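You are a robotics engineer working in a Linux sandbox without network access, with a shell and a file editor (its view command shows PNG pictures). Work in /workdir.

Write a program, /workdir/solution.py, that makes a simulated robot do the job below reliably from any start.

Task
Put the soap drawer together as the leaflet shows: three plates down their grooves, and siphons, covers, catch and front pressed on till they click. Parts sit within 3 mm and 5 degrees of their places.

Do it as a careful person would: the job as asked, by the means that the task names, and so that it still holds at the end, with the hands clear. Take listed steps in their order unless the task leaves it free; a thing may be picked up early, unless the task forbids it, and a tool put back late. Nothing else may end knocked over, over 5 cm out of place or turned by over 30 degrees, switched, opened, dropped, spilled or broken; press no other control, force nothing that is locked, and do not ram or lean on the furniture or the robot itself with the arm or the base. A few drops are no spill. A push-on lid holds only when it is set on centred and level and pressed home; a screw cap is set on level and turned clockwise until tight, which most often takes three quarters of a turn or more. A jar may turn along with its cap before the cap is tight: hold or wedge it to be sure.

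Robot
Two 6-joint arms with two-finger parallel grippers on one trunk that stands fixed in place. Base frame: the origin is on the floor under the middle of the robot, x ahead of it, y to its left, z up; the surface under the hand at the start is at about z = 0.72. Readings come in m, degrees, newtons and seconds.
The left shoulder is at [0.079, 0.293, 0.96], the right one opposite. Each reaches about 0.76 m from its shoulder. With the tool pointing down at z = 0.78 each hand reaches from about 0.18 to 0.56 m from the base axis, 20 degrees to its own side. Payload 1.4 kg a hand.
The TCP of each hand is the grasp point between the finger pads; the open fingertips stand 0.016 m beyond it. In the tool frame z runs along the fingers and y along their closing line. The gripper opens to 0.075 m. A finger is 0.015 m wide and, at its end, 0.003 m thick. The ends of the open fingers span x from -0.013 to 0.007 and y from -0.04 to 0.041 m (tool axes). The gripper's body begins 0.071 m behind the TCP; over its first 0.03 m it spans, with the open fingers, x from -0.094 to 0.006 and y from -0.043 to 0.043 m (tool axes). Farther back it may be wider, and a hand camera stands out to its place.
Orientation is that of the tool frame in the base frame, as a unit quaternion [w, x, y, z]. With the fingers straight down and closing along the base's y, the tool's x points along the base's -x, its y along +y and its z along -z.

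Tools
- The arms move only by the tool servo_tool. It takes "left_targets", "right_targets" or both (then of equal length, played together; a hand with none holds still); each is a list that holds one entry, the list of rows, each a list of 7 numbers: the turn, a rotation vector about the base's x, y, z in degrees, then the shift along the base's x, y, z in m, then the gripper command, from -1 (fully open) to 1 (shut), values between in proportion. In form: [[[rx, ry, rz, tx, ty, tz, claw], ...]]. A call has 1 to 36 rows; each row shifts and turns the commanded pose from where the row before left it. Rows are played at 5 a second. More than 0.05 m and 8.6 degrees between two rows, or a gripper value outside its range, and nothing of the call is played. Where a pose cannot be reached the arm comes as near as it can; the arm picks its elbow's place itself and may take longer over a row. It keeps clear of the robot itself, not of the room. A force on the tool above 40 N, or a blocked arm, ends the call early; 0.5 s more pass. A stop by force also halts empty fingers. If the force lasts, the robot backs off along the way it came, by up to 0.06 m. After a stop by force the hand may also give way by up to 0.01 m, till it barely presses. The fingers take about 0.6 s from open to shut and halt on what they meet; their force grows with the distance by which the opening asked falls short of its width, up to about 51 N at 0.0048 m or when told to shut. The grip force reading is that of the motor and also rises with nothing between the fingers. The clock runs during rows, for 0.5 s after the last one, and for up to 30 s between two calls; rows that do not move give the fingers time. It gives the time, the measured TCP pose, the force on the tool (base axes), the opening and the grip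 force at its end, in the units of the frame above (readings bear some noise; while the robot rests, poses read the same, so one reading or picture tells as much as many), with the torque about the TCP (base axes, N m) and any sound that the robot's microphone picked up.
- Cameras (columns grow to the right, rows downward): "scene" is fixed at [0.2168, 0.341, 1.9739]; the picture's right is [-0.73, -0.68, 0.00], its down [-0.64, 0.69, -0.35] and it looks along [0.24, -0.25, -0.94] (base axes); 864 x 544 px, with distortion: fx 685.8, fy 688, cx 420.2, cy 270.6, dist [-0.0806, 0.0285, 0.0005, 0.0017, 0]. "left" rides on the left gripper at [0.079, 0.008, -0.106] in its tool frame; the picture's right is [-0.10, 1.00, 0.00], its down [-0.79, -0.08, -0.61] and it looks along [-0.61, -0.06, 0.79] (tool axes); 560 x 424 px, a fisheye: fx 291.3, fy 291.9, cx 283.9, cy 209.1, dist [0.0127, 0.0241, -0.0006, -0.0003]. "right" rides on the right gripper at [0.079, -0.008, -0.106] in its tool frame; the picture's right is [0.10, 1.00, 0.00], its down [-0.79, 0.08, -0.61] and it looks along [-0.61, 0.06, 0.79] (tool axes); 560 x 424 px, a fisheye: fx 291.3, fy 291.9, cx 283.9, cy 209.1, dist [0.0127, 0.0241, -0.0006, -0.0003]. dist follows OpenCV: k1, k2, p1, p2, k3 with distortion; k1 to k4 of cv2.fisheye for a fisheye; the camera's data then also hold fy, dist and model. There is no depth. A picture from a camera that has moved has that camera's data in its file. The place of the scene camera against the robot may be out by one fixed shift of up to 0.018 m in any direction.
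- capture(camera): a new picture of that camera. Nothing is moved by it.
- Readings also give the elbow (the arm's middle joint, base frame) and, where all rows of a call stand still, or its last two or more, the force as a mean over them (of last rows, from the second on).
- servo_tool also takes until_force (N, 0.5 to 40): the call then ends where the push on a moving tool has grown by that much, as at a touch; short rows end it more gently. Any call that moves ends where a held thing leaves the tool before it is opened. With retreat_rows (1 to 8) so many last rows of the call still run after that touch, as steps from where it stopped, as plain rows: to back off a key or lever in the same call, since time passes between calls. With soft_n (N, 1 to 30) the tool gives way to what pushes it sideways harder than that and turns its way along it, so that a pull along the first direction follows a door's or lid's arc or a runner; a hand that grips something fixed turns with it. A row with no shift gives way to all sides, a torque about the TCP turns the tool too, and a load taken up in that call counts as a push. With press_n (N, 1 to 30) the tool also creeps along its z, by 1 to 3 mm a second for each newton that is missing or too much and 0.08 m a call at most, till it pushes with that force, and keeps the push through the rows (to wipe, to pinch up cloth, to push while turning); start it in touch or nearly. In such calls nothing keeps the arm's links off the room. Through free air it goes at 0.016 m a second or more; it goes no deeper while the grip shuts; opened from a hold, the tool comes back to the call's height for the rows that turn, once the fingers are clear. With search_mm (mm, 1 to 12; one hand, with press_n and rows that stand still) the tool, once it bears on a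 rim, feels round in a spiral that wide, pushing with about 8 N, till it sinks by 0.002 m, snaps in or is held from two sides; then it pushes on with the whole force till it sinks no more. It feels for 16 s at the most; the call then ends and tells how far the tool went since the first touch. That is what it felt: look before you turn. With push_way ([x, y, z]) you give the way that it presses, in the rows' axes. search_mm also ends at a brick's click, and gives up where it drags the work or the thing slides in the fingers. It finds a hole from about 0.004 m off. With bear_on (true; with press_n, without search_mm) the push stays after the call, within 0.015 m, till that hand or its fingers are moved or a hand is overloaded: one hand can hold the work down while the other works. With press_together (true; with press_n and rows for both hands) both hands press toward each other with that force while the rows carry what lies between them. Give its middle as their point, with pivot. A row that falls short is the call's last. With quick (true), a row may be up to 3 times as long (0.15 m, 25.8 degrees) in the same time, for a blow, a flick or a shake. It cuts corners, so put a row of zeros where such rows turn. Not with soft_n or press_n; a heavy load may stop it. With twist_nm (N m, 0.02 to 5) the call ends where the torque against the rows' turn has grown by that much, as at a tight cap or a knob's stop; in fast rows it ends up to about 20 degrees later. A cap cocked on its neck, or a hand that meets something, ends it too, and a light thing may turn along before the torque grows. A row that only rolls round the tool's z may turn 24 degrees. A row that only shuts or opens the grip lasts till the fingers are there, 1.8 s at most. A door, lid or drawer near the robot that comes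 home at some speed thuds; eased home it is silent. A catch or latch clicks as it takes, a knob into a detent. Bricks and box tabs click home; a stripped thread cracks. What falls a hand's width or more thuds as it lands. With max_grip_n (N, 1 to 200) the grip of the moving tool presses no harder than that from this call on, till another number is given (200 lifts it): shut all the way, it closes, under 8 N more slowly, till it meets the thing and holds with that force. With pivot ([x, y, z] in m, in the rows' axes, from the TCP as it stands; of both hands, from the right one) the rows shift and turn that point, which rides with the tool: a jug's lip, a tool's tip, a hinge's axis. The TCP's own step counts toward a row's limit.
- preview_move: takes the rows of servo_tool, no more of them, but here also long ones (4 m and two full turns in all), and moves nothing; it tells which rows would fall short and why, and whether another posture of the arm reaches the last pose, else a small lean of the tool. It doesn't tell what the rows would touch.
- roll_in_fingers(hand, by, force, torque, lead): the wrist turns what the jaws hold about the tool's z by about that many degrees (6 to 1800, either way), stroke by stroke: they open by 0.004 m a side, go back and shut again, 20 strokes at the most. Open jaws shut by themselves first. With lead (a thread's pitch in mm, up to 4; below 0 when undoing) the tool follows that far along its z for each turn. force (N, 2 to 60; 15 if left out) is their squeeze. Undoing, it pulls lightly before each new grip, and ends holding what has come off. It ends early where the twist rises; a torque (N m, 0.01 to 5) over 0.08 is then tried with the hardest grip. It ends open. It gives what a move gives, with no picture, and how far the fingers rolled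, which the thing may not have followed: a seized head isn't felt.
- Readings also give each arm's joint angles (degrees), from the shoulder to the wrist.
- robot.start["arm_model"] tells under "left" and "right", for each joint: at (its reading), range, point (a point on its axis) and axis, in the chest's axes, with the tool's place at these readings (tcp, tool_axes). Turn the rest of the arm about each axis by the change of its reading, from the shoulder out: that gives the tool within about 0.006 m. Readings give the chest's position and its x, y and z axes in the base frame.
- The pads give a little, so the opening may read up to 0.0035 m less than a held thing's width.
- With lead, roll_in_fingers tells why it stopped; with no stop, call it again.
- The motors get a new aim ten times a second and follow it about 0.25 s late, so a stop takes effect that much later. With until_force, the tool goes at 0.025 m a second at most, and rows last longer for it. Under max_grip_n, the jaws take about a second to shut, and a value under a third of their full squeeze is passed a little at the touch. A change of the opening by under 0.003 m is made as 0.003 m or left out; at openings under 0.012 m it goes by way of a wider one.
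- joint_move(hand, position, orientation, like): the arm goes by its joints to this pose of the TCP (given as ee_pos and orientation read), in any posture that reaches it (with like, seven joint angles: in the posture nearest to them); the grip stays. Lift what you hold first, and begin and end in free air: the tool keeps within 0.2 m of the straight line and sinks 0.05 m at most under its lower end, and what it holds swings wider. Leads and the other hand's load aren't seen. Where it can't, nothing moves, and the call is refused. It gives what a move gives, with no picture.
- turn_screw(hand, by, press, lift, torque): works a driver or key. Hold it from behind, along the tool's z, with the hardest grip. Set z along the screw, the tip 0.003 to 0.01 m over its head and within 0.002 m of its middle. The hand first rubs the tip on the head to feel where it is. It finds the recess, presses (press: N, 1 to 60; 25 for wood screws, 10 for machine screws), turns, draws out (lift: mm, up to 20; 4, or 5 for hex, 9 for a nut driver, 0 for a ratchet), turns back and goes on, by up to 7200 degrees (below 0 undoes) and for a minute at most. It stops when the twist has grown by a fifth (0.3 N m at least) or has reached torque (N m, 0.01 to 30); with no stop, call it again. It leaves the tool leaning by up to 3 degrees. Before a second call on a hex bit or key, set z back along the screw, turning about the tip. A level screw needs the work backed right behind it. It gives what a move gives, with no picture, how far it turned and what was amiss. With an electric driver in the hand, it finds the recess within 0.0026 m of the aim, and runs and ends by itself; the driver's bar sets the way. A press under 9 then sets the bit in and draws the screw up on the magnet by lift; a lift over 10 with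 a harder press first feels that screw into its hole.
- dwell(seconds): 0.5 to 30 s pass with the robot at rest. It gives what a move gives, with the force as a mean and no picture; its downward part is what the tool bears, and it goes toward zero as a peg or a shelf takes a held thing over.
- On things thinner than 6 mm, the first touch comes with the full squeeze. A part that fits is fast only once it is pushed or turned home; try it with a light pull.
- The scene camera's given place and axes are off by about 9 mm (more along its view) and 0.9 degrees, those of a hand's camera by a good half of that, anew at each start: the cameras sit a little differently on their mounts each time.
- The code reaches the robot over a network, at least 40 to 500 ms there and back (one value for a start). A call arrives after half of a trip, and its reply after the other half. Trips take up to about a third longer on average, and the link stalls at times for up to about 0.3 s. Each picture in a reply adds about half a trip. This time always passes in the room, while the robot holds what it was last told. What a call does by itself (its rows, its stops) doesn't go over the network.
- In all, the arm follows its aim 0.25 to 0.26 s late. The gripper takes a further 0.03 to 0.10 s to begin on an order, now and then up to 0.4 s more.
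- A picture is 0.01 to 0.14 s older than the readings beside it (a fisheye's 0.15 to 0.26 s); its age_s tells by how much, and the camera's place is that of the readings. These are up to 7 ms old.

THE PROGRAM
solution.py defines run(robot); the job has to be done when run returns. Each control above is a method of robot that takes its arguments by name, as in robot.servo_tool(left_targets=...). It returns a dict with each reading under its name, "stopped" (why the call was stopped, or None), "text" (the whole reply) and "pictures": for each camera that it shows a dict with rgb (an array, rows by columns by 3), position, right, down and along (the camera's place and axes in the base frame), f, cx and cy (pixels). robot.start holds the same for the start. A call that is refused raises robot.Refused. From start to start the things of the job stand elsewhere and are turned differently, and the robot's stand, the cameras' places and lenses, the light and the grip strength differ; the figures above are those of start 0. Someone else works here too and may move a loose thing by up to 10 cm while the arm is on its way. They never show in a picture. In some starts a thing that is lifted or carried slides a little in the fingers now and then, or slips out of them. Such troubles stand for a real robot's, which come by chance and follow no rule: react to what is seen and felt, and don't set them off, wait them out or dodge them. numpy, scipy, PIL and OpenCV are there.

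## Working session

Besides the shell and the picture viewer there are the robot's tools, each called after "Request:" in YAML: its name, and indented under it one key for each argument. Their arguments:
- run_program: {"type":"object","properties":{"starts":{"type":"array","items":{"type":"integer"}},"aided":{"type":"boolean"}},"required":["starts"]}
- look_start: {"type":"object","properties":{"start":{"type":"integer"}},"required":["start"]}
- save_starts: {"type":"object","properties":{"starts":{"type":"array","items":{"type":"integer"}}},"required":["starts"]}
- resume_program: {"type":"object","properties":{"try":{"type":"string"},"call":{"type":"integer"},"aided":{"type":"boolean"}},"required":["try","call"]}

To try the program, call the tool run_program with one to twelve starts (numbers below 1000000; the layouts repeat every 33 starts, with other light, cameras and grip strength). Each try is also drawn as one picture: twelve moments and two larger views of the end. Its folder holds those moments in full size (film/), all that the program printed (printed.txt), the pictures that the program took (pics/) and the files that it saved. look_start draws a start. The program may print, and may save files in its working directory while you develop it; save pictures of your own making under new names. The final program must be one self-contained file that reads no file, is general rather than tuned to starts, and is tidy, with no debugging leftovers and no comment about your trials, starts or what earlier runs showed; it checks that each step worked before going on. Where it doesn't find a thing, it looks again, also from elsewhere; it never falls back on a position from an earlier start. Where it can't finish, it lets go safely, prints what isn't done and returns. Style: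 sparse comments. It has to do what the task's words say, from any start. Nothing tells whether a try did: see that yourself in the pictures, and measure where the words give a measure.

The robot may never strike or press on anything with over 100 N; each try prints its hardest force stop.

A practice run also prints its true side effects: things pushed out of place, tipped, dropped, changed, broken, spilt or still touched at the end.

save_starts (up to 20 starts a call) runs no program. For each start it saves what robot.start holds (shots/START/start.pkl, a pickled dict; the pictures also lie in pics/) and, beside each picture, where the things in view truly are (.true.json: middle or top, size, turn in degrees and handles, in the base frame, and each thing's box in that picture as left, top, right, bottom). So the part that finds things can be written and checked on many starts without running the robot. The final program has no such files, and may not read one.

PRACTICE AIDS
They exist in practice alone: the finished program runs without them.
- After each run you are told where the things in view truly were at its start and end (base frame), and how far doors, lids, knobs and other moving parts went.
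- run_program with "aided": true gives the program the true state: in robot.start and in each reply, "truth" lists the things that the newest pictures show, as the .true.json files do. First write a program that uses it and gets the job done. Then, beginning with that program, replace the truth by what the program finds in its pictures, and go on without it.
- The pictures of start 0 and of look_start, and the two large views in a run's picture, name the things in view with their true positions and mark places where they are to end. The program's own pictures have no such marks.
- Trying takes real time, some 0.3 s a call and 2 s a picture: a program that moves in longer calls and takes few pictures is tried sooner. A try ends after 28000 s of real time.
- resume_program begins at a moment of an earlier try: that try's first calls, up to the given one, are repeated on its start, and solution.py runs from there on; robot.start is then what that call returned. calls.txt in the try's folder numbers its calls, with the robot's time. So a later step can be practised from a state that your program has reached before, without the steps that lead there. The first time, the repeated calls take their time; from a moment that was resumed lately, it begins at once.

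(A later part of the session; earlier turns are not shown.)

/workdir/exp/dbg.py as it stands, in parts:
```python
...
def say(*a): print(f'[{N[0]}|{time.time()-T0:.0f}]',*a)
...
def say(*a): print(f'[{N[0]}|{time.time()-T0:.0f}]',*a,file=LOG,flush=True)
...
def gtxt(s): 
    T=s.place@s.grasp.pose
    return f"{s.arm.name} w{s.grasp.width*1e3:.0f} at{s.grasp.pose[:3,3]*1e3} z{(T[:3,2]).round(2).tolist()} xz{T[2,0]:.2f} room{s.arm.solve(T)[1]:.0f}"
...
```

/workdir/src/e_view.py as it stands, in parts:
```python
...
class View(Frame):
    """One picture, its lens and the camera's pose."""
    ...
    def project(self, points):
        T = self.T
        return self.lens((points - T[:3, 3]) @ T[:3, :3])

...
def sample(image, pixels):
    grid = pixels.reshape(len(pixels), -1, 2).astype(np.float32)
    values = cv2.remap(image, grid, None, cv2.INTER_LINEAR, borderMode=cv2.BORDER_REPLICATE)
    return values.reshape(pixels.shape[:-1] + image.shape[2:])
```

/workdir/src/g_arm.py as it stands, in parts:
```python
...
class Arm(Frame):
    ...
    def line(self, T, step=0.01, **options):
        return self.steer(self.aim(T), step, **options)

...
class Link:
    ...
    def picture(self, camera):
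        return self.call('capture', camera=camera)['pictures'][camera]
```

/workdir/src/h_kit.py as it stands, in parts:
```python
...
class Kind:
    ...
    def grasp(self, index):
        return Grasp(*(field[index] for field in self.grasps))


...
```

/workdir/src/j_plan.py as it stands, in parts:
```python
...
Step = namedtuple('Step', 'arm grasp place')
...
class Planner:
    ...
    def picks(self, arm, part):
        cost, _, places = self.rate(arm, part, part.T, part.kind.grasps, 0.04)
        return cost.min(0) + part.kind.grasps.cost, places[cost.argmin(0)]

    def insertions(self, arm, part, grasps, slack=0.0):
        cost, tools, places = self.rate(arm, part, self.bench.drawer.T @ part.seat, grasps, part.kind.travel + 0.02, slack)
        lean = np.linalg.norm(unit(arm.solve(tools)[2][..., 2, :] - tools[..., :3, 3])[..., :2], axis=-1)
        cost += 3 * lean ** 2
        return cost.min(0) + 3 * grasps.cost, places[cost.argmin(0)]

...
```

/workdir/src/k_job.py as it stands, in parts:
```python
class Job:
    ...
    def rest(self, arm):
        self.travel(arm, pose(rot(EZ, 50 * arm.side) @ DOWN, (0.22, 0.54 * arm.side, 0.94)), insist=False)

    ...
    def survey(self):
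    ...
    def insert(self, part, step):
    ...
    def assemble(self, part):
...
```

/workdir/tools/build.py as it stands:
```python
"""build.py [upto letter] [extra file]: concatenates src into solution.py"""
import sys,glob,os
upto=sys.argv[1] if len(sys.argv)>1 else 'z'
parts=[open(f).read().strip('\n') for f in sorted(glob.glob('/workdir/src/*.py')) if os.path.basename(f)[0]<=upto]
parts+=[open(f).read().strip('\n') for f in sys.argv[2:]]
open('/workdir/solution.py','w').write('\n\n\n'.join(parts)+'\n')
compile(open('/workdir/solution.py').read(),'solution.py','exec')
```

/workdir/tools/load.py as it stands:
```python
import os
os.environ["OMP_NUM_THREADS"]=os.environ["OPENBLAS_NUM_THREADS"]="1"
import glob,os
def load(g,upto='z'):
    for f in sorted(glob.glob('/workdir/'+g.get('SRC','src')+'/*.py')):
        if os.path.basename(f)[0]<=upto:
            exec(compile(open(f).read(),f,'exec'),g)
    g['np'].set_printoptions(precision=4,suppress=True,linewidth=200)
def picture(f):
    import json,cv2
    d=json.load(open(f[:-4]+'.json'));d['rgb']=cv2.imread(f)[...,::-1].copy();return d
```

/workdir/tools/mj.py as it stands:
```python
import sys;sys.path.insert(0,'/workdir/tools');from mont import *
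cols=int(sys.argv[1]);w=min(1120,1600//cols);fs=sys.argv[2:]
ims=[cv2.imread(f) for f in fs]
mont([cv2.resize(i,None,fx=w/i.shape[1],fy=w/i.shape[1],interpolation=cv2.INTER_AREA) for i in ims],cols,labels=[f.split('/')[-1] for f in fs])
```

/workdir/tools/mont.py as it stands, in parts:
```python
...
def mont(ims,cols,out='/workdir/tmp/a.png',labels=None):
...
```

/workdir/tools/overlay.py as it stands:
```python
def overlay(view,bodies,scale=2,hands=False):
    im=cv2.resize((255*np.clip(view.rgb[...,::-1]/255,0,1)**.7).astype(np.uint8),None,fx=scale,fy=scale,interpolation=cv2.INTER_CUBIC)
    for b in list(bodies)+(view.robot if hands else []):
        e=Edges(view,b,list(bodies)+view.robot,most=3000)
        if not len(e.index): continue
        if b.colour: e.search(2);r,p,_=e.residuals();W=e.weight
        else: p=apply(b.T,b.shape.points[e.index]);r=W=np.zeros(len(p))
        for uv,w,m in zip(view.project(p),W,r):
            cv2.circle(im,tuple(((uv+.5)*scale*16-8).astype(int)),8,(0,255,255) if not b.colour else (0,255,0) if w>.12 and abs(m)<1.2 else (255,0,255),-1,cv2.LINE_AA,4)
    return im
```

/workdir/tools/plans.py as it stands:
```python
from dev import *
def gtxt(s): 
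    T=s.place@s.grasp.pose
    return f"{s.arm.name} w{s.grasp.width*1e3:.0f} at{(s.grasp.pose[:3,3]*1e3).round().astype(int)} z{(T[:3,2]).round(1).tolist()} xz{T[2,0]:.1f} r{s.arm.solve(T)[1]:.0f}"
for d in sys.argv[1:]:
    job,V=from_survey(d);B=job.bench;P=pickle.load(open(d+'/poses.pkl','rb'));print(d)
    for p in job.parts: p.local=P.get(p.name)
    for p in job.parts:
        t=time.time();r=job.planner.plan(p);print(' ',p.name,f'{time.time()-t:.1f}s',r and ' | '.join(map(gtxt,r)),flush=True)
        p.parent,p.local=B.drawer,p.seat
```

```bash
cd /workdir && cat >> tools/plans.py <<'E'
E
python3 - <<'E'
import sys;sys.path.insert(0,'tools');from ed import *
sub('tools/plans.py',"        p.parent,p.local=B.drawer","""        if not r:
            for a in job.arms:
                for nm,(c,pl) in (('pick',job.planner.picks(a,p)),('end',job.planner.insertions(a,p,p.kind.grasps))):
                    k=c.argmin();print('     ',nm,a.name,np.isfinite(c).sum(),*([round(c[k],1),gtxt(Step(a,p.kind.grasp(k),pl[k]))] if np.isfinite(c[k]) else []))
        p.parent,p.local=B.drawer""")
E
python3 tools/plans.py runs/008_start0 runs/008_start9 | grep -A4 None; cat > exp/e5.py <<'E'
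import traceback
def run(robot):
    job=Job(robot);job.survey()
    for p in job.parts:
        try: job.assemble(p)
        except Trouble as t:
            say('TROUBLE',t)
            if p.parent in job.arms: break
            for a in job.arms: job.rest(a)
        T=[t for t in job.link.state.get('truth',[]) if p.colour in t['name'] or 'soap drawer' in t['name']]
        say('truth',[(t['name'],t['centre'],t.get('tilt'),t.get('foot_top_z')) for t in T])
E
python3 tools/build.py z exp/dbg.py exp/e5.py
```

```text
  orange lint comb 1.9s None
      pick left 0
      end left 6 1.7 left w28 at[-5  0 63] z[0.6, 0.0, -0.8] xz-0.6 r40
      pick right 55 0.6 right w28 at[-4  0 64] z[0.5, -0.0, -0.9] xz-0.5 r57
      end right 0
--
  red catch 0.5s None
      pick left 53 1.5 left w19 at[11  0  7] z[0.0, 0.0, -1.0] xz-0.0 r40
      end left 14 1.7 left w19 at[-3  0 24] z[0.6, 0.0, -0.8] xz-0.6 r18
      pick right 0
      end right 0
  teal front 0.1s None
      pick left 0
      end left 45 1.8 left w10 at[ 0  2 68] z[0.0, -0.3, -1.0] xz-0.3 r45
      pick right 0
      end right 20 1.9 right w10 at[ 0 -2 68] z[-0.0, 0.3, -1.0] xz-0.3 r33
--
  back siphon 0.1s None
      pick left 0
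      end left 0
      pick right 0
      end right 10 2.3 right w17 at[-6  0 55] z[0.5, 0.5, -0.7] xz-0.7 r33
--
  yellow cover 2.0s None
      pick left 45 0.8 left w26 at[-3  0 28] z[0.1, 0.0, -1.0] xz-0.1 r37
      end left 0
      pick right 0
      end right 2 4.1 right w26 at[-9  0 29] z[0.6, 0.0, -0.8] xz-0.6 r33
--
  red catch 0.1s None
      pick left 42 1.7 left w19 at[11  0  7] z[-0.0, -0.0, -1.0] xz0.0 r32
      end left 0
      pick right 0
      end right 0
```

Request:
run_program:
  starts: [3]
  aided: true

```text
start 3: the program ran to its end; ended at 127 s after 68 calls; force stops 0; side effects: soap divider is still touched; picture: runs/009_start3/film.png
truly, at the start (base frame, m): blue liquid gate middle [0.507, -0.1, 0.76], turned -90.0 degrees; grey divider middle [0.507, -0.212, 0.76], turned -90.0 degrees; orange lint comb middle [0.565, -0.155, 0.76], turned -90.0 degrees; blue siphon cap middle [0.57, 0.19, 0.756], turned -90.0 degrees; pink well cover middle [0.477, 0.185, 0.74], turned -90.0 degrees; blue siphon cap middle [0.393, 0.23, 0.734], turned -127.0 degrees; yellow well cover middle [0.477, 0.273, 0.74], turned -90.0 degrees; red stop catch middle [0.47, 0.342, 0.743], turned -90.0 degrees; teal drawer front middle [0.444, -0.155, 0.762], turned -90.0 degrees; yellow t-shirt middle [0.566, -0.432, 0.752], its own corners (two of the hem, then the upper outer ends) [[0.57, -0.511, 0.721], [0.562, -0.439, 0.721], [0.664, -0.383, 0.721], [0.489, -0.487, 0.721]], the middle of its top edge [0.588, -0.348, 0.725], 20% lying open
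truly, at the end (base frame, m): blue liquid gate middle [0.507, -0.1, 0.76], turned -90.0 degrees; grey divider middle [0.508, -0.213, 0.801], turned -90.0 degrees; orange lint comb middle [0.565, -0.155, 0.76], turned -90.0 degrees; blue siphon cap middle [0.57, 0.19, 0.756], turned -90.0 degrees; pink well cover middle [0.477, 0.185, 0.74], turned -90.0 degrees; blue siphon cap middle [0.393, 0.23, 0.734], turned -127.0 degrees; yellow well cover middle [0.477, 0.273, 0.74], turned -90.0 degrees; red stop catch middle [0.47, 0.342, 0.743], turned -90.0 degrees; teal drawer front middle [0.444, -0.155, 0.762], turned -90.0 degrees; yellow t-shirt middle [0.566, -0.432, 0.752], its own corners (two of the hem, then the upper outer ends) [[0.57, -0.511, 0.721], [0.562, -0.439, 0.721], [0.664, -0.383, 0.721], [0.489, -0.487, 0.721]], the middle of its top edge [0.588, -0.348, 0.725], 20% lying open; white soap drawer middle [0.542, 0.05, 0.753], turned -90.0 degrees; green work board middle [0.58, 0.05, 0.731], turned -90.0 degrees
```

```bash
cd /workdir; grep -v ' look ' runs/009_start3/log.txt | cut -c1-230 | head -70
```

```text
[2|5] set_opening left 25.0 -> 25.3
[5|8] set_opening left 75.0 -> 75.0
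[7|10] > rest left
[10|15] set_opening right 25.0 -> 25.1
[13|18] set_opening right 75.0 -> 75.0
[15|19] > rest right
[28|44] > rest left
[40|66] > rest right
[41|80] > inspect orange lint comb
[41|82] plan None
[41|82] TROUBLE no way was found to bring the orange lint comb to its place
[41|82] > rest left
[42|88] > rest right
[43|89] truth [('orange lint comb', [0.565, -0.155, 0.76], 0, [0.728, 0.792])]
[43|89] > inspect grey divider
[43|89] plan right w28 at[-4.  0. 60.] z[0.77, 0.0, -0.64] xz-0.77 room50 | right w28 at[-4.  0. 60.] z[0.79, 0.01, -0.61] xz-0.79 room32
[43|89] > pick grey divider
[44|90] set_opening right 46.0 -> 46.0
[63|112] set_opening right 0.0 -> 27.1
[66|116] plan right w27 at[-2.5 -0.2 60.1] z[0.78, -0.01, -0.62] xz-0.78 room29
[66|116] > insert grey divider
[66|116] > rest left
[67|118] > rest left
[68|120] TROUBLE the right hand has no clear way
```

```bash
cd /workdir && grep ' look ' runs/009_start3/log.txt | tail -8| cut -c1-200; python3 tools/mj.py 2 $(ls runs/009_start3/ov/*.jpg | tail -7 | sed -n '1p;6p;7p')
```

```text
[40|66] look right moved [3.  3.9 3.4] [-0.1 -0.1  0.3] boar:0.75/170 draw:0.93/447  0.1s
[47|97] look right moved [0.1 0.8 3.2] [-0.4 -0.8  0.2] boar:0.76/58 draw:0.67/175 comb:0.59/54 divi:0.86/59 gate:0.89/28 fron:0.69/194  0.2s
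[50|99] look right moved [ 0.1 -1.1 -0.1] [-0.  -0.  -0.1] boar:0.83/59 draw:0.62/124 comb:0.92/26 divi:0.79/57 gate:0.68/25 fron:0.76/201  0.2s
[53|102] look right moved [-0.1 -0.2 -0.6] [-0.1  0.5 -0.3] boar:0.72/57 draw:0.34/85 comb:0.84/19 divi:0.63/52 gate:0.55/22 fron:0.77/212  0.2s
[56|105] look right moved [-0.   1.2  0.2] [-0.1 -0.2  0.3] boar:0.82/39 divi:0.83/24 fron:0.72/151  0.1s
[59|107] look right moved [-0.  -0.4 -0.2] [-0.  0. -0.] boar:0.85/40 divi:0.84/25 fron:0.71/148  0.1s
[62|110] look right moved [ 0.1 -1.2  0. ] [ 0.  -0.1 -0.1] boar:0.83/41 divi:0.84/25 fron:0.71/152  0.2s
[66|116] look right moved [1.5 2.3 1.3] [-0.  -0.4  0.3] boar:0.80/41 draw:0.85/213 comb:0.72/64 divi:0.57/110 gate:0.86/37 fron:0.81/77  0.2s
```

View /workdir/tmp/a.png

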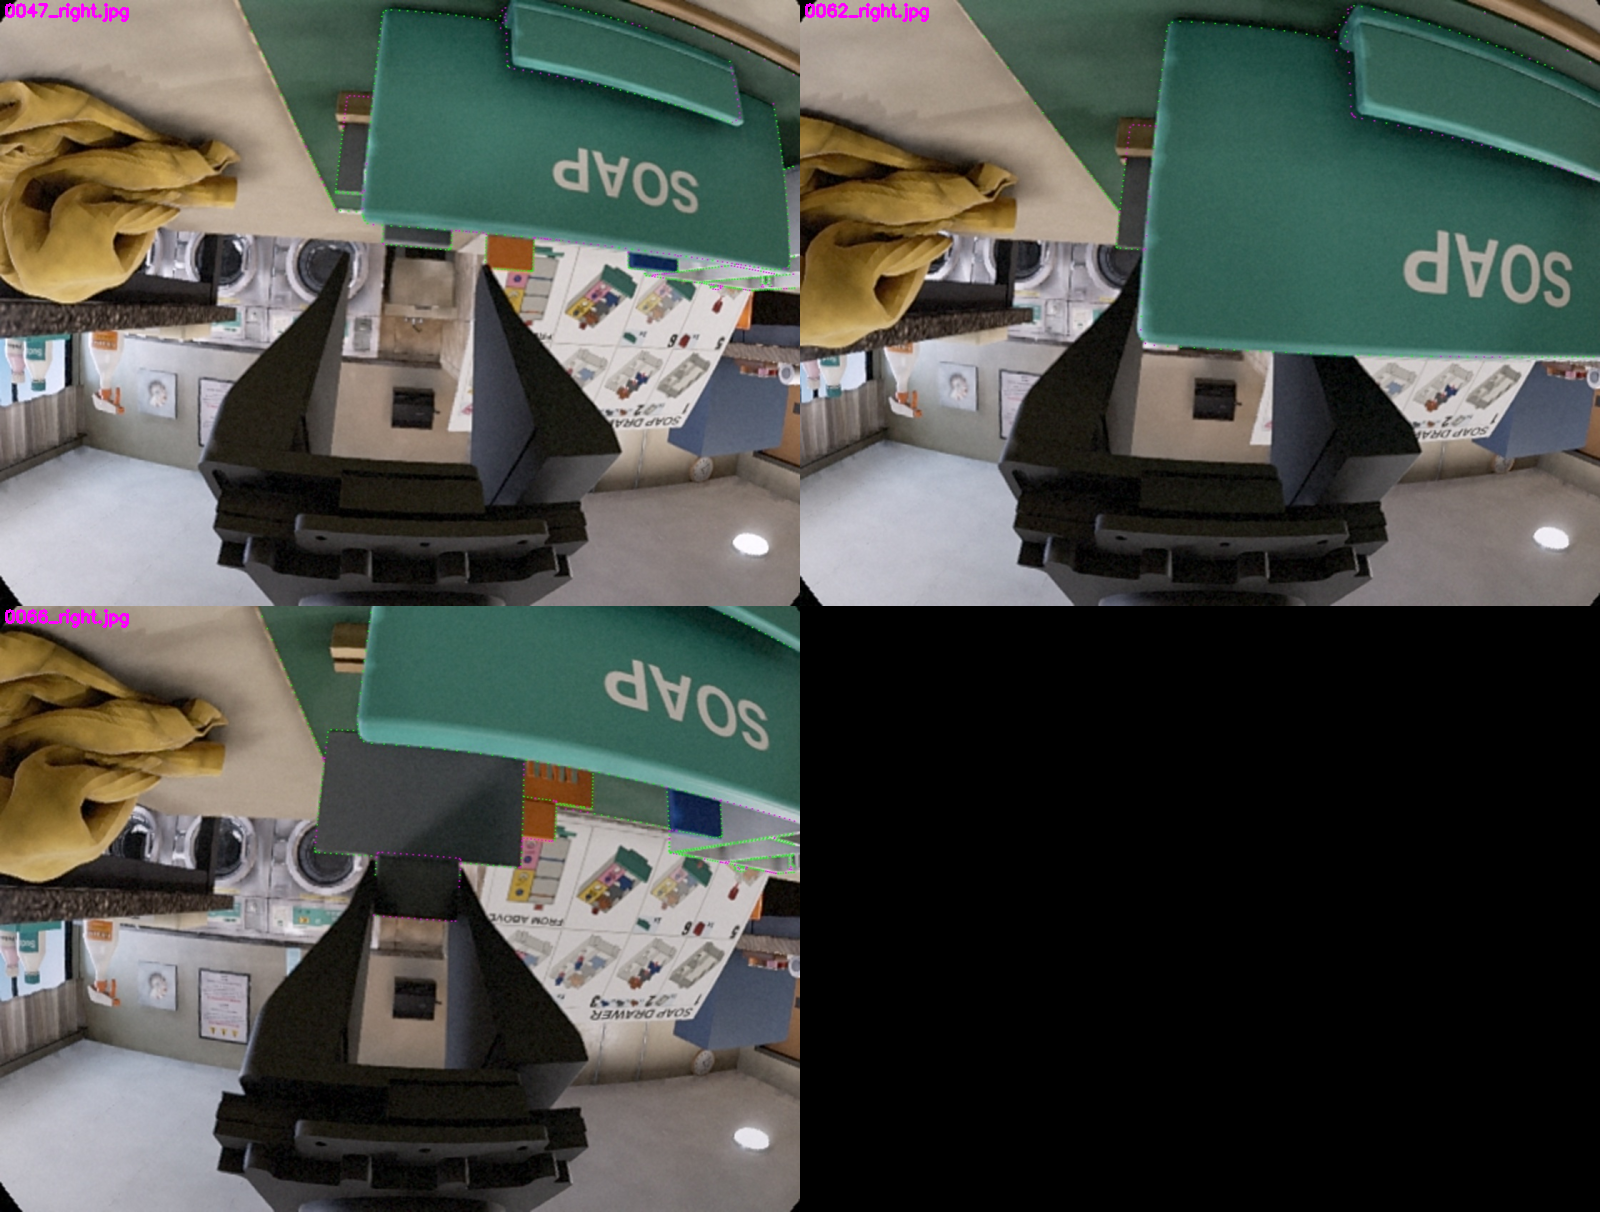

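```bash
cd /workdir && cat > tmp/t11.py <<'E'
import sys; sys.path.insert(0,'/workdir/tools')
from dev import *
ims=[];S=[0,1,2,5,9,11,12,13,14,15,17,24,26,31,20]
for s in S:
    v=View(picture(f'shots/{s}/pics/000_scene.png'))
    X,Y=np.meshgrid(np.arange(.78,.05,-.0028),np.arange(.45,-.45,-.0028),indexing='ij')
    im=sample(v.rgb,v.project(np.stack([X,Y,0*X+.72],-1)))[...,::-1].astype(np.uint8).copy()
    for x in (.15,.2,.3,.4): cv2.line(im,(0,int((.78-x)/.0028)),(30,int((.78-x)/.0028)),(0,0,255))
    cv2.rectangle(im,(int((.45-.076)/.0028),int((.78-.41)/.0028)),(int((.45+.076)/.0028),int((.78-.17)/.0028)),(255,0,0))
    ims.append(im)
mont(ims,5,labels=S)
E
python3 tmp/t11.py
```

```text
(no output)
```

View /workdir/tmp/a.png

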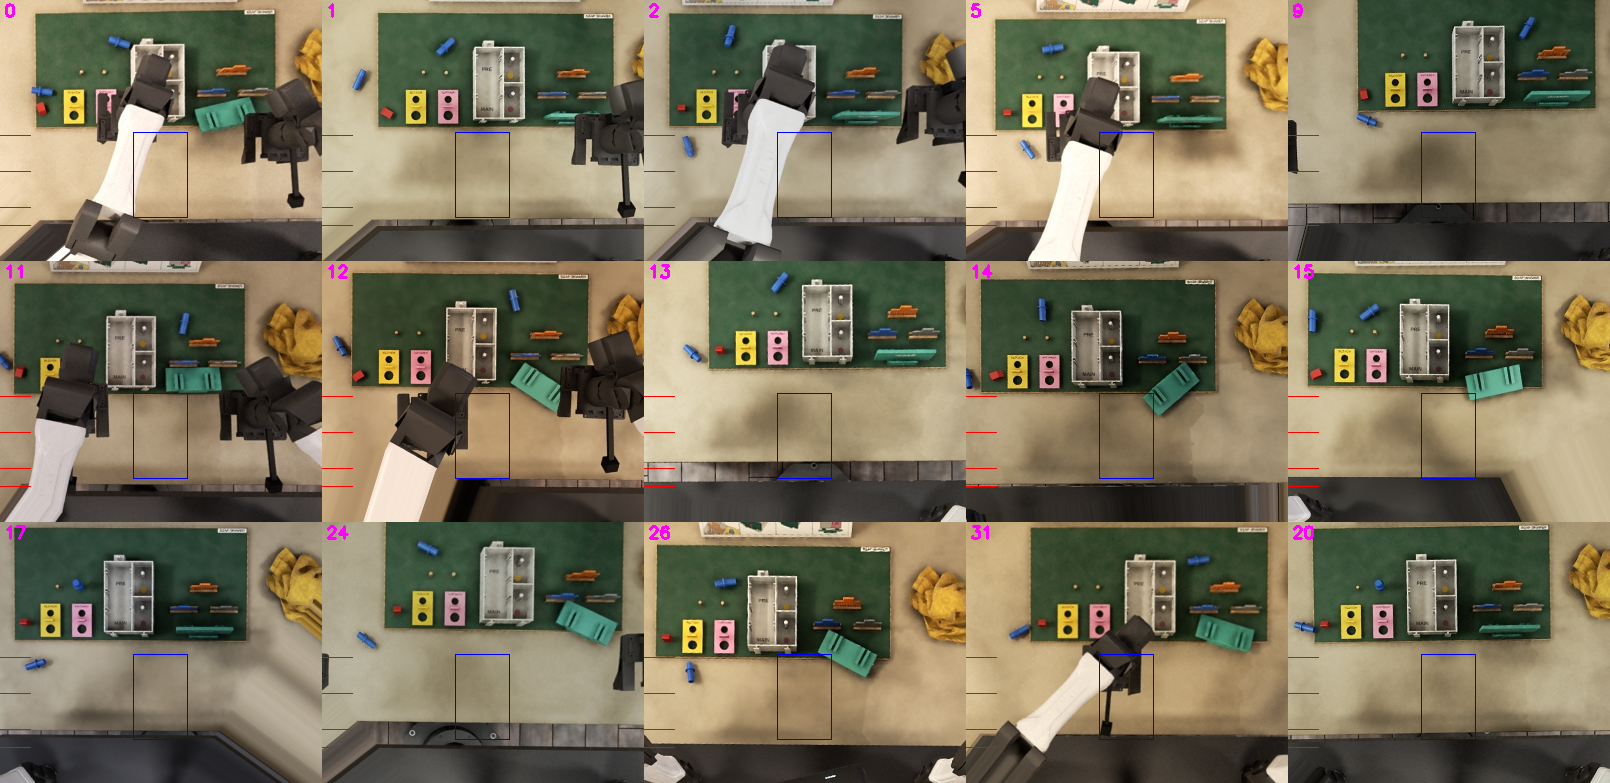

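```bash
cd /workdir && wc -l src/*.py exp/dbg.py exp/e5.py tools/*.py && cat src/a_geom.py src/b_kin.py src/c_shape.py
```

```text
  109 src/a_geom.py
   54 src/b_kin.py
   74 src/c_shape.py
   37 src/d_parts.py
   60 src/e_view.py
  159 src/f_fit.py
  240 src/g_arm.py
   69 src/h_kit.py
  201 src/i_bench.py
  213 src/j_plan.py
  198 src/k_job.py
   65 exp/dbg.py
   11 exp/e5.py
    7 tools/build.py
   91 tools/calib.py
   29 tools/dev.py
    9 tools/ed.py
   11 tools/load.py
   46 tools/m1.py
   15 tools/m2.py
   15 tools/m3.py
   43 tools/m4.py
    4 tools/mj.py
   20 tools/mont.py
   10 tools/overlay.py
   14 tools/plans.py
   16 tools/surv.py
 1820 total
import itertools
from collections import namedtuple

import cv2
import numpy as np
from scipy.linalg import block_diag
from scipy.optimize import least_squares
from scipy.spatial import ConvexHull
from scipy.spatial.transform import Rotation

EX, EY, EZ = np.eye(3)


def unit(v):
    v = np.asarray(v, float)
    return v / np.maximum(np.linalg.norm(v, axis=-1, keepdims=True), 1e-12)


def rot(axis, degrees):
    return Rotation.from_rotvec(np.multiply.outer(np.radians(degrees), unit(axis))).as_matrix()


def exp_rot(v):
    return Rotation.from_rotvec(v).as_matrix()


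def log_rot(R):
    return Rotation.from_matrix(R).as_rotvec()


def facing(z):
    """Axes whose third points this way."""
    z = unit(z)
    x = unit(np.cross(np.eye(3)[np.abs(z).argmin()], z))
    return np.stack([x, np.cross(z, x), z], 1)


def pose(R=np.eye(3), p=(0, 0, 0)):
    R, p = np.asarray(R, float), np.asarray(p, float)
    T = np.zeros(np.broadcast_shapes(R.shape[:-2], p.shape[:-1]) + (4, 4))
    T[..., :3, :3], T[..., :3, 3], T[..., 3, 3] = R, p, 1
    return T


def inv(T):
    Rt = np.swapaxes(T[..., :3, :3], -1, -2)
    return pose(Rt, -(Rt @ T[..., :3, 3:])[..., 0])


def apply(T, points):
    """Points (n, 3) or (3,) through one pose or a stack of poses."""
    points = np.asarray(points, float)
    if points.ndim == 1:
        return T[..., :3, :3] @ points + T[..., :3, 3]
    return points @ np.swapaxes(T[..., :3, :3], -1, -2) + T[..., None, :3, 3]


def shifted(T, by):
    return pose(T[..., :3, :3], T[..., :3, 3] + by)


def gap(A, B):
    """Distance (m) and angle (degrees) between poses."""
    trace = np.einsum('...ij,...ij->...', A[..., :3, :3], B[..., :3, :3])
    return np.linalg.norm(A[..., :3, 3] - B[..., :3, 3], axis=-1), np.degrees(np.arccos(np.clip((trace - 1) / 2, -1, 1)))


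def blend(A, B, s):
    turn = log_rot(B[:3, :3] @ A[:3, :3].T)
    return pose(exp_rot(np.multiply.outer(s, turn)) @ A[:3, :3], A[:3, 3] + np.multiply.outer(s, B[:3, 3] - A[:3, 3]))


def wrap(degrees):
    return (degrees + 180) % 360 - 180


def nudged(T, twist):
    return pose(exp_rot(twist[:3]) @ T[:3, :3], T[:3, 3] + twist[3:])


def twist_between(A, B):
    return np.r_[log_rot(B[:3, :3] @ A[:3, :3].T), B[:3, 3] - A[:3, 3]]


def doubt(degrees, millimetres):
    """The covariance of a twist, from its spreads."""
    return np.diag(np.r_[np.radians(degrees) * np.ones(3), np.ones(3) * millimetres / 1000] ** 2)


class Frame:
    """A pose with its covariance, both against the frame that it rides on, if any."""

    def __init__(self, local=None, parent=None):
        self.local, self.parent, self.cov = local, parent, doubt(0.1, 0.1)

    @property
    def T(self):
        return self.local if self.parent is None else self.parent.T @ self.local

    @T.setter
    def T(self, T):
        self.local = T if self.parent is None else inv(self.parent.T) @ T

    def attach(self, parent):
        T, self.parent = self.T, parent
        self.T = T

    def chain(self):
        return [self] + (self.parent.chain() if self.parent else [])
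class Kinematics:
    """Closed-form kinematics of one arm: a turning base, three parallel hinges and a two-axis wrist."""

    def __init__(self, model, chest):
        keep = [0, 1, 3, 4, 5, 6]
        self.at = np.array(model['at'])[keep]
        self.range = np.array(model['range'])[keep]
        self.point = np.array(model['point'])[keep] + chest
        self.axis = unit(np.array(model['axis'])[keep])
        self.tool = pose(Rotation.from_matrix(np.array(model['tool_axes']).T).as_matrix(), np.array(model['tcp']) + chest)
        P, A = self.point, self.axis
        wrist = P[4] + A[4] * ((P[5] - P[4]) @ A[4])
        self.wrist = apply(inv(self.tool), wrist)
        self.shoulder = np.linalg.norm((P[1] - P[0])[:2]), P[1][2]
        self.links = [np.linalg.norm(b - a) for a, b in ((P[1], P[2]), (P[2], P[3]), (P[3], wrist))]
        self.zero = self._angles(self.tool)[0]
        self.sign = np.sign(wrap(self._angles(self.forward(self.at + 1))[0] - self.zero))

    def forward(self, q):
        T = np.eye(4)
        for point, axis, turn in zip(self.point, self.axis, np.moveaxis(q - self.at, -1, 0)):
            R = rot(axis, turn)
            T = T @ pose(R, point - R @ point)
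        return T @ self.tool

    def _angles(self, T):
        upper, fore, short = self.links
        x, z = T[..., :3, 0], T[..., :3, 2]
        wrist = apply(T, self.wrist)
        out = unit((wrist - self.point[0]) * [1, 1, 0])
        side = np.cross(EZ, out)
        dot = lambda a, b: (a * b).sum(-1)
        link = unit(z - side * dot(z, side)[..., None])
        hinge = wrist - short * link
        r, h = dot(hinge - self.point[0], out) - self.shoulder[0], hinge[..., 2] - self.shoulder[1]
        d = np.hypot(r, h)
        lift = np.arctan2(h, r) + np.arccos(np.clip((upper ** 2 + d ** 2 - fore ** 2) / (2 * upper * d), -1, 1))
        bend = np.arccos(np.clip((d ** 2 - upper ** 2 - fore ** 2) / (2 * upper * fore), -1, 1))
        pitch = np.arctan2(dot(link, out), -link[..., 2])
        pin = np.cross(side, link)
        angles = np.stack([np.arctan2(out[..., 1], out[..., 0]), lift, bend, pitch - lift + bend,
                           np.arcsin(np.clip(dot(z, side), -1, 1)), np.arctan2(dot(np.cross(pin, x), z), dot(pin, x))], -1)
        elbow = (self.point[0] * [1, 1, 0] + out * (self.shoulder[0] + upper * np.cos(lift))[..., None]
                 + EZ * (self.shoulder[1] + upper * np.sin(lift))[..., None])
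        return np.degrees(angles), upper + fore - d, np.stack([elbow, hinge, wrist], -2)

    def solve(self, T, offset=np.zeros(6)):
        """Joint angles, room to the nearest limit (degrees, below 0 if out of reach) and the arm's bends."""
        angles, slack, bends = self._angles(T)
        middle = self.range.mean(1)
        q = middle + wrap(self.at + self.sign * (angles - self.zero) - middle)
        room = np.minimum(q - offset - self.range[:, 0], self.range[:, 1] - q + offset).min(-1)
        bend = angles[..., 2] - max(0, self.sign[2] * offset[2])
        return q, np.minimum(room, np.where(slack > 0, bend, 1000 * slack) - 10), bends
def box(x0, x1, y0, y1, z0, z1):
    return np.array(list(itertools.product((x0, x1), (y0, y1), (z0, z1))), float)


def rounded(x0, x1, y0, y1, z0, z1, radius):
    core = box(x0 + radius, x1 - radius, y0 + radius, y1 - radius, z0 + radius, z1 - radius)
    bulges = np.full((3, 3), 0.27) + 0.73 * np.eye(3), np.full((3, 3), 0.73) - 0.46 * np.eye(3)
    return np.vstack([core + radius * np.sign(core - core.mean(0)) * b for b in np.vstack(bulges)])


def cylinder(radius, z0, z1, x=0, y=0, sides=24):
    a = np.arange(sides) * 2 * np.pi / sides
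    return np.array([(x + radius * np.cos(t), y + radius * np.sin(t), z) for z in (z0, z1) for t in a])


def prism(outline, y0, y1):
    return np.array([(x, y, z) for y in (y0, y1) for x, z in outline], float)


class Shape:
    """A union of convex pieces, given by their corners in millimetres, with points along its edges."""

    def __init__(self, pieces, step=2.0, holes=()):
        self.pieces = [np.asarray(p, float) / 1000 for p in pieces]
        self.corners = np.vstack(self.pieces)
        self.low, self.high = self.corners.min(0), self.corners.max(0)
        self.middle, self.radius = (self.low + self.high) / 2, np.linalg.norm(self.high - self.low) / 2
        planes, rows, count = [], [], 0
        for piece in self.pieces:
            hull = ConvexHull(piece)
            planes.append(np.unique(hull.equations.round(7), axis=0))
            for f, (simplex, others) in enumerate(zip(hull.simplices, hull.neighbors)):
                for k, g in enumerate(others):
                    m, n = hull.equations[f, :3], hull.equations[g, :3]
                    if f < g and m @ n < 0.9999:
                        i, j = np.delete(simplex, k)
                        if np.cross(m, n) @ (piece[j] - piece[i]) < 0:
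                            i, j = j, i
                        parts = max(1, round(np.linalg.norm(piece[j] - piece[i]) * 1000 / step))
                        rows += [(count + i, count + j, (s + 0.5) / parts, *m, *n) for s in range(parts)]
            count += len(piece)
        self.planes = np.vstack(planes).astype(np.float32)
        self.first = np.cumsum([0] + [len(p) for p in planes[:-1]])
        rows = np.array(rows)
        a, b, m, n = self.corners[rows[:, 0].astype(int)], self.corners[rows[:, 1].astype(int)], rows[:, 3:6], rows[:, 6:9]
        points, along = a + rows[:, 2:3] * (b - a), unit(b - a)
        probes = (m + 0.3 * np.cross(m, along), n - 0.3 * np.cross(n, along), unit(m + n))
        free = np.all([self.distance(points + 1e-4 * p) > 0 for p in probes], axis=0)
        self.points, self.along, self.faces = points[free], along[free], np.stack([m, n], 1)[free]
        self.solid = len(self.points)
        out = cylinder(1, 0, 0, sides=36)[:36]
        self.holes = [(radius * out + [x, 0, z]) / 1000 for x, z, radius in holes]
        for hole in self.holes:
            self.points = np.vstack([self.points, hole])
            self.along = np.vstack([self.along, np.cross(EZ, -out)])
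            self.faces = np.vstack([self.faces, np.stack([0 * out + EZ, -out], 1)])

    def distance(self, points):
        heights = self.planes[:, :3] @ points.T.astype(np.float32) + self.planes[:, 3:]
        return np.min([h.max(0) for h in np.split(heights, self.first[1:])], axis=0)

    def hit(self, origin, rays):
        """The multiple of each ray at which it first enters the shape."""
        out = np.full(len(rays), np.inf)
        way = self.middle - origin
        ahead = rays @ way
        near = np.maximum(ahead, 0) ** 2 > (way @ way - self.radius ** 2) * (rays * rays).sum(1)
        if near.any():
            rate = self.planes[:, :3] @ rays[near].T.astype(np.float32) + np.float32(1e-12)
            t = -(self.planes[:, :3] @ origin.astype(np.float32) + self.planes[:, 3])[:, None] / rate
            enter = np.array([e.max(0) for e in np.split(np.where(rate < 0, t, 0), self.first[1:])])
            leave = np.array([e.min(0) for e in np.split(np.where(rate > 0, t, 1e9), self.first[1:])])
            out[near] = np.where(enter < leave, enter, np.inf).min(0)
        return out
```

```bash
cd /workdir && cat src/d_parts.py src/e_view.py
```

```text
def drawer_pieces():
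    pieces = [box(-95, 95, -66, 66, 0, 3), box(-1.5, 1.5, -66, -9, 0, 48), box(95, 115, 13, 41, 0, 36),
              np.vstack([box(102.7, 109.3, 21.8, 32.2, 36, 48), box(104.4, 107.6, 23.5, 30.5, 36, 50)])]
    pieces += [box(-95, 95, y - 1.5, y + 1.5, 0, 48) for y in (-64.5, -9.5, 64.5)]
    pieces += [box(x - 1.5, x + 1.5, -66, 66, 0, 48) for x in (-93.5, 93.5)]
    pieces += [np.vstack([cylinder(5, 0, 36, x, -37), cylinder(3.6, 0, 37.5, x, -37)]) for x in POSTS]
    for x, s, y in itertools.product(GROOVES, (-1, 1), (-8, 58)):
        pieces.append(prism([(x + s * d, z) for d, z in ((1.9, 0), (5.5, 0), (5.5, 46), (4.6, 46), (1.9, 43.3))], y, y + 5))
    for y in (-42, 42):
        pieces += [box(-102, -99, y - 8, y + 8, 0, 43), box(-102, -95, y - 2.5, y + 2.5, 0, 43)]
    return pieces


def front_pieces():
    pieces = [rounded(-5, 5, -76, 76, 0, 68, 2), rounded(-17, -12, -40, 40, 0, 24, 1.2), box(-16, -5, -40, 40, 0, 5)]
    for y, s in itertools.product((-42, 42), (-1, 1)):
        pieces += [box(5, 12, y + 9 * s, y + 12 * s, 0, 46), box(9, 12, y + 3.6 * s, y + 12 * s, 0, 46)]
    return pieces


# Millimetres. Every part's axes are those of the drawer once it is home: x to the back, y to the left, z up.
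GROOVES, POSTS = (-34, 18, 70), (-26.5, 66.5)
DRAWER = Shape(drawer_pieces(), 3)
BOARD = Shape([box(-156, 156, -326, 326, 0.2, 0.5)], 8)
PLATE = Shape([box(-1.6, 1.6, -35, 35, 0, 44), rounded(-2.5, 2.5, -14, 14, 43, 64, 1)])
COVER = Shape([box(-46, 46, -27.5, 27.5, 6.3, 8.8), rounded(-4, 1, -13, 13, 7, 25, 1)]
              + [np.vstack([box(-45, 45, 23 * s, 25.6 * s, 2.5, 6.3), box(-45, 45, 23 * s, 23.8 * s, 0, 6.3)]) for s in (-1, 1)],
              holes=[(20, 8.8, 10), (-22, 8.8, 13)])
SIPHON = Shape([np.vstack([cylinder(8.5, 0, 55), cylinder(7, 0, 56.5)]),
                np.vstack([cylinder(13.1, 34.4, 35.6), cylinder(8, 33, 37)])], 1.5)
CATCH = Shape([prism([(7.3, 0), (-7.3, 0), (-7.3, 31), (-3.8, 31), (7.3, 22.2)], -9.35, 9.35)], 1)
FRONT = Shape(front_pieces(), 2.5)
RACK = Shape([box(2.3 * s, 8.5 * s, -38, 38, 0, 12) for s in (-1, 1)], 4)
PEG = Shape([cylinder(4.6, 0, 13.5)])
RACKS, PEGS = ((-72, -150), (-72, -262), (-15, -205)), ((-10, 140), (-10, 202))
SLAB = Shape([box(-160, 160, -330, 330, -50, 0)], 100)
SURROUNDINGS = Shape([box(185, 400, -300, 300, 0, 280), box(-130, 200, -650, -385, 0, 100)], 100)
def white_balance(picture):
    """Gains that take out a camera's colour cast, judged by the green of the board."""
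    small = cv2.resize(np.asarray(picture['rgb'], np.float32), None, fx=0.25, fy=0.25, interpolation=cv2.INTER_AREA)
    h, s, v = np.moveaxis(cv2.cvtColor(small, cv2.COLOR_RGB2HSV), -1, 0)
    green = small[(h > 75) & (h < 150) & (s > 0.2) & (s < 0.5) & (v > 20) & (v < 140)]
    if len(green) < 150:
        return np.ones(3)
    return np.clip(np.array([0.7, 1, 0.765]) / np.median(green / green[:, 1:2], axis=0), 0.75, 1.35)


class View(Frame):
    """One picture, its lens and the camera's pose."""

    def __init__(self, picture, gain=1):
        self.rgb = np.float32(gain) * np.asarray(picture['rgb'], np.float32)
        self.size = np.array(self.rgb.shape[1::-1])
        self.focal = np.array([picture['f'], picture.get('fy', picture['f'])])
        self.centre = np.array([picture['cx'], picture['cy']])
        self.dist = np.array(picture.get('dist', np.zeros(5)), float)
        self.fisheye = picture.get('model') == 'fisheye'
        axes = np.stack([picture['right'], picture['down'], picture['along']], 1)
        super().__init__(pose(Rotation.from_matrix(axes).as_matrix(), picture['position']))
        self.robot = []

    def lens(self, p):
        k = self.dist
        if self.fisheye:
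            r = np.maximum(np.hypot(p[..., 0], p[..., 1]), 1e-9)
            t = np.minimum(np.arctan2(r, p[..., 2]), 1.7)
            s = t * t
            xy = p[..., :2] * (t * (1 + s * (k[0] + s * (k[1] + s * (k[2] + s * k[3])))) / r)[..., None]
        else:
            x, y = np.moveaxis(p[..., :2] / np.maximum(p[..., 2:], 1e-3), -1, 0)
            s = x * x + y * y
            g = 1 + s * (k[0] + s * (k[1] + s * k[4]))
            xy = np.stack([x * g + 2 * k[2] * x * y + k[3] * (s + 2 * x * x),
                           y * g + k[2] * (s + 2 * y * y) + 2 * k[3] * x * y], -1)
        return xy * self.focal + self.centre

    def project(self, points):
        T = self.T
        return self.lens((points - T[:3, 3]) @ T[:3, :3])

    def rays(self, pixels):
        xy = ((np.asarray(pixels, float) - self.centre) / self.focal).reshape(-1, 1, 2)
        xy = (cv2.fisheye if self.fisheye else cv2).undistortPoints(xy, np.eye(3), self.dist).reshape(-1, 2)
        return unit(np.c_[xy, np.ones(len(xy))]) @ self.T[:3, :3].T

    def on_level(self, pixels, z):
        rays = self.rays(pixels)
        return self.T[:3, 3] + rays * ((z - self.T[2, 3]) / np.minimum(rays[:, 2:], -1e-3))

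    def inside(self, pixels, border=3):
        return ((pixels >= border) & (pixels <= self.size - 1 - border)).all(-1)


def sample(image, pixels):
    grid = pixels.reshape(len(pixels), -1, 2).astype(np.float32)
    values = cv2.remap(image, grid, None, cv2.INTER_LINEAR, borderMode=cv2.BORDER_REPLICATE)
    return values.reshape(pixels.shape[:-1] + image.shape[2:])
```

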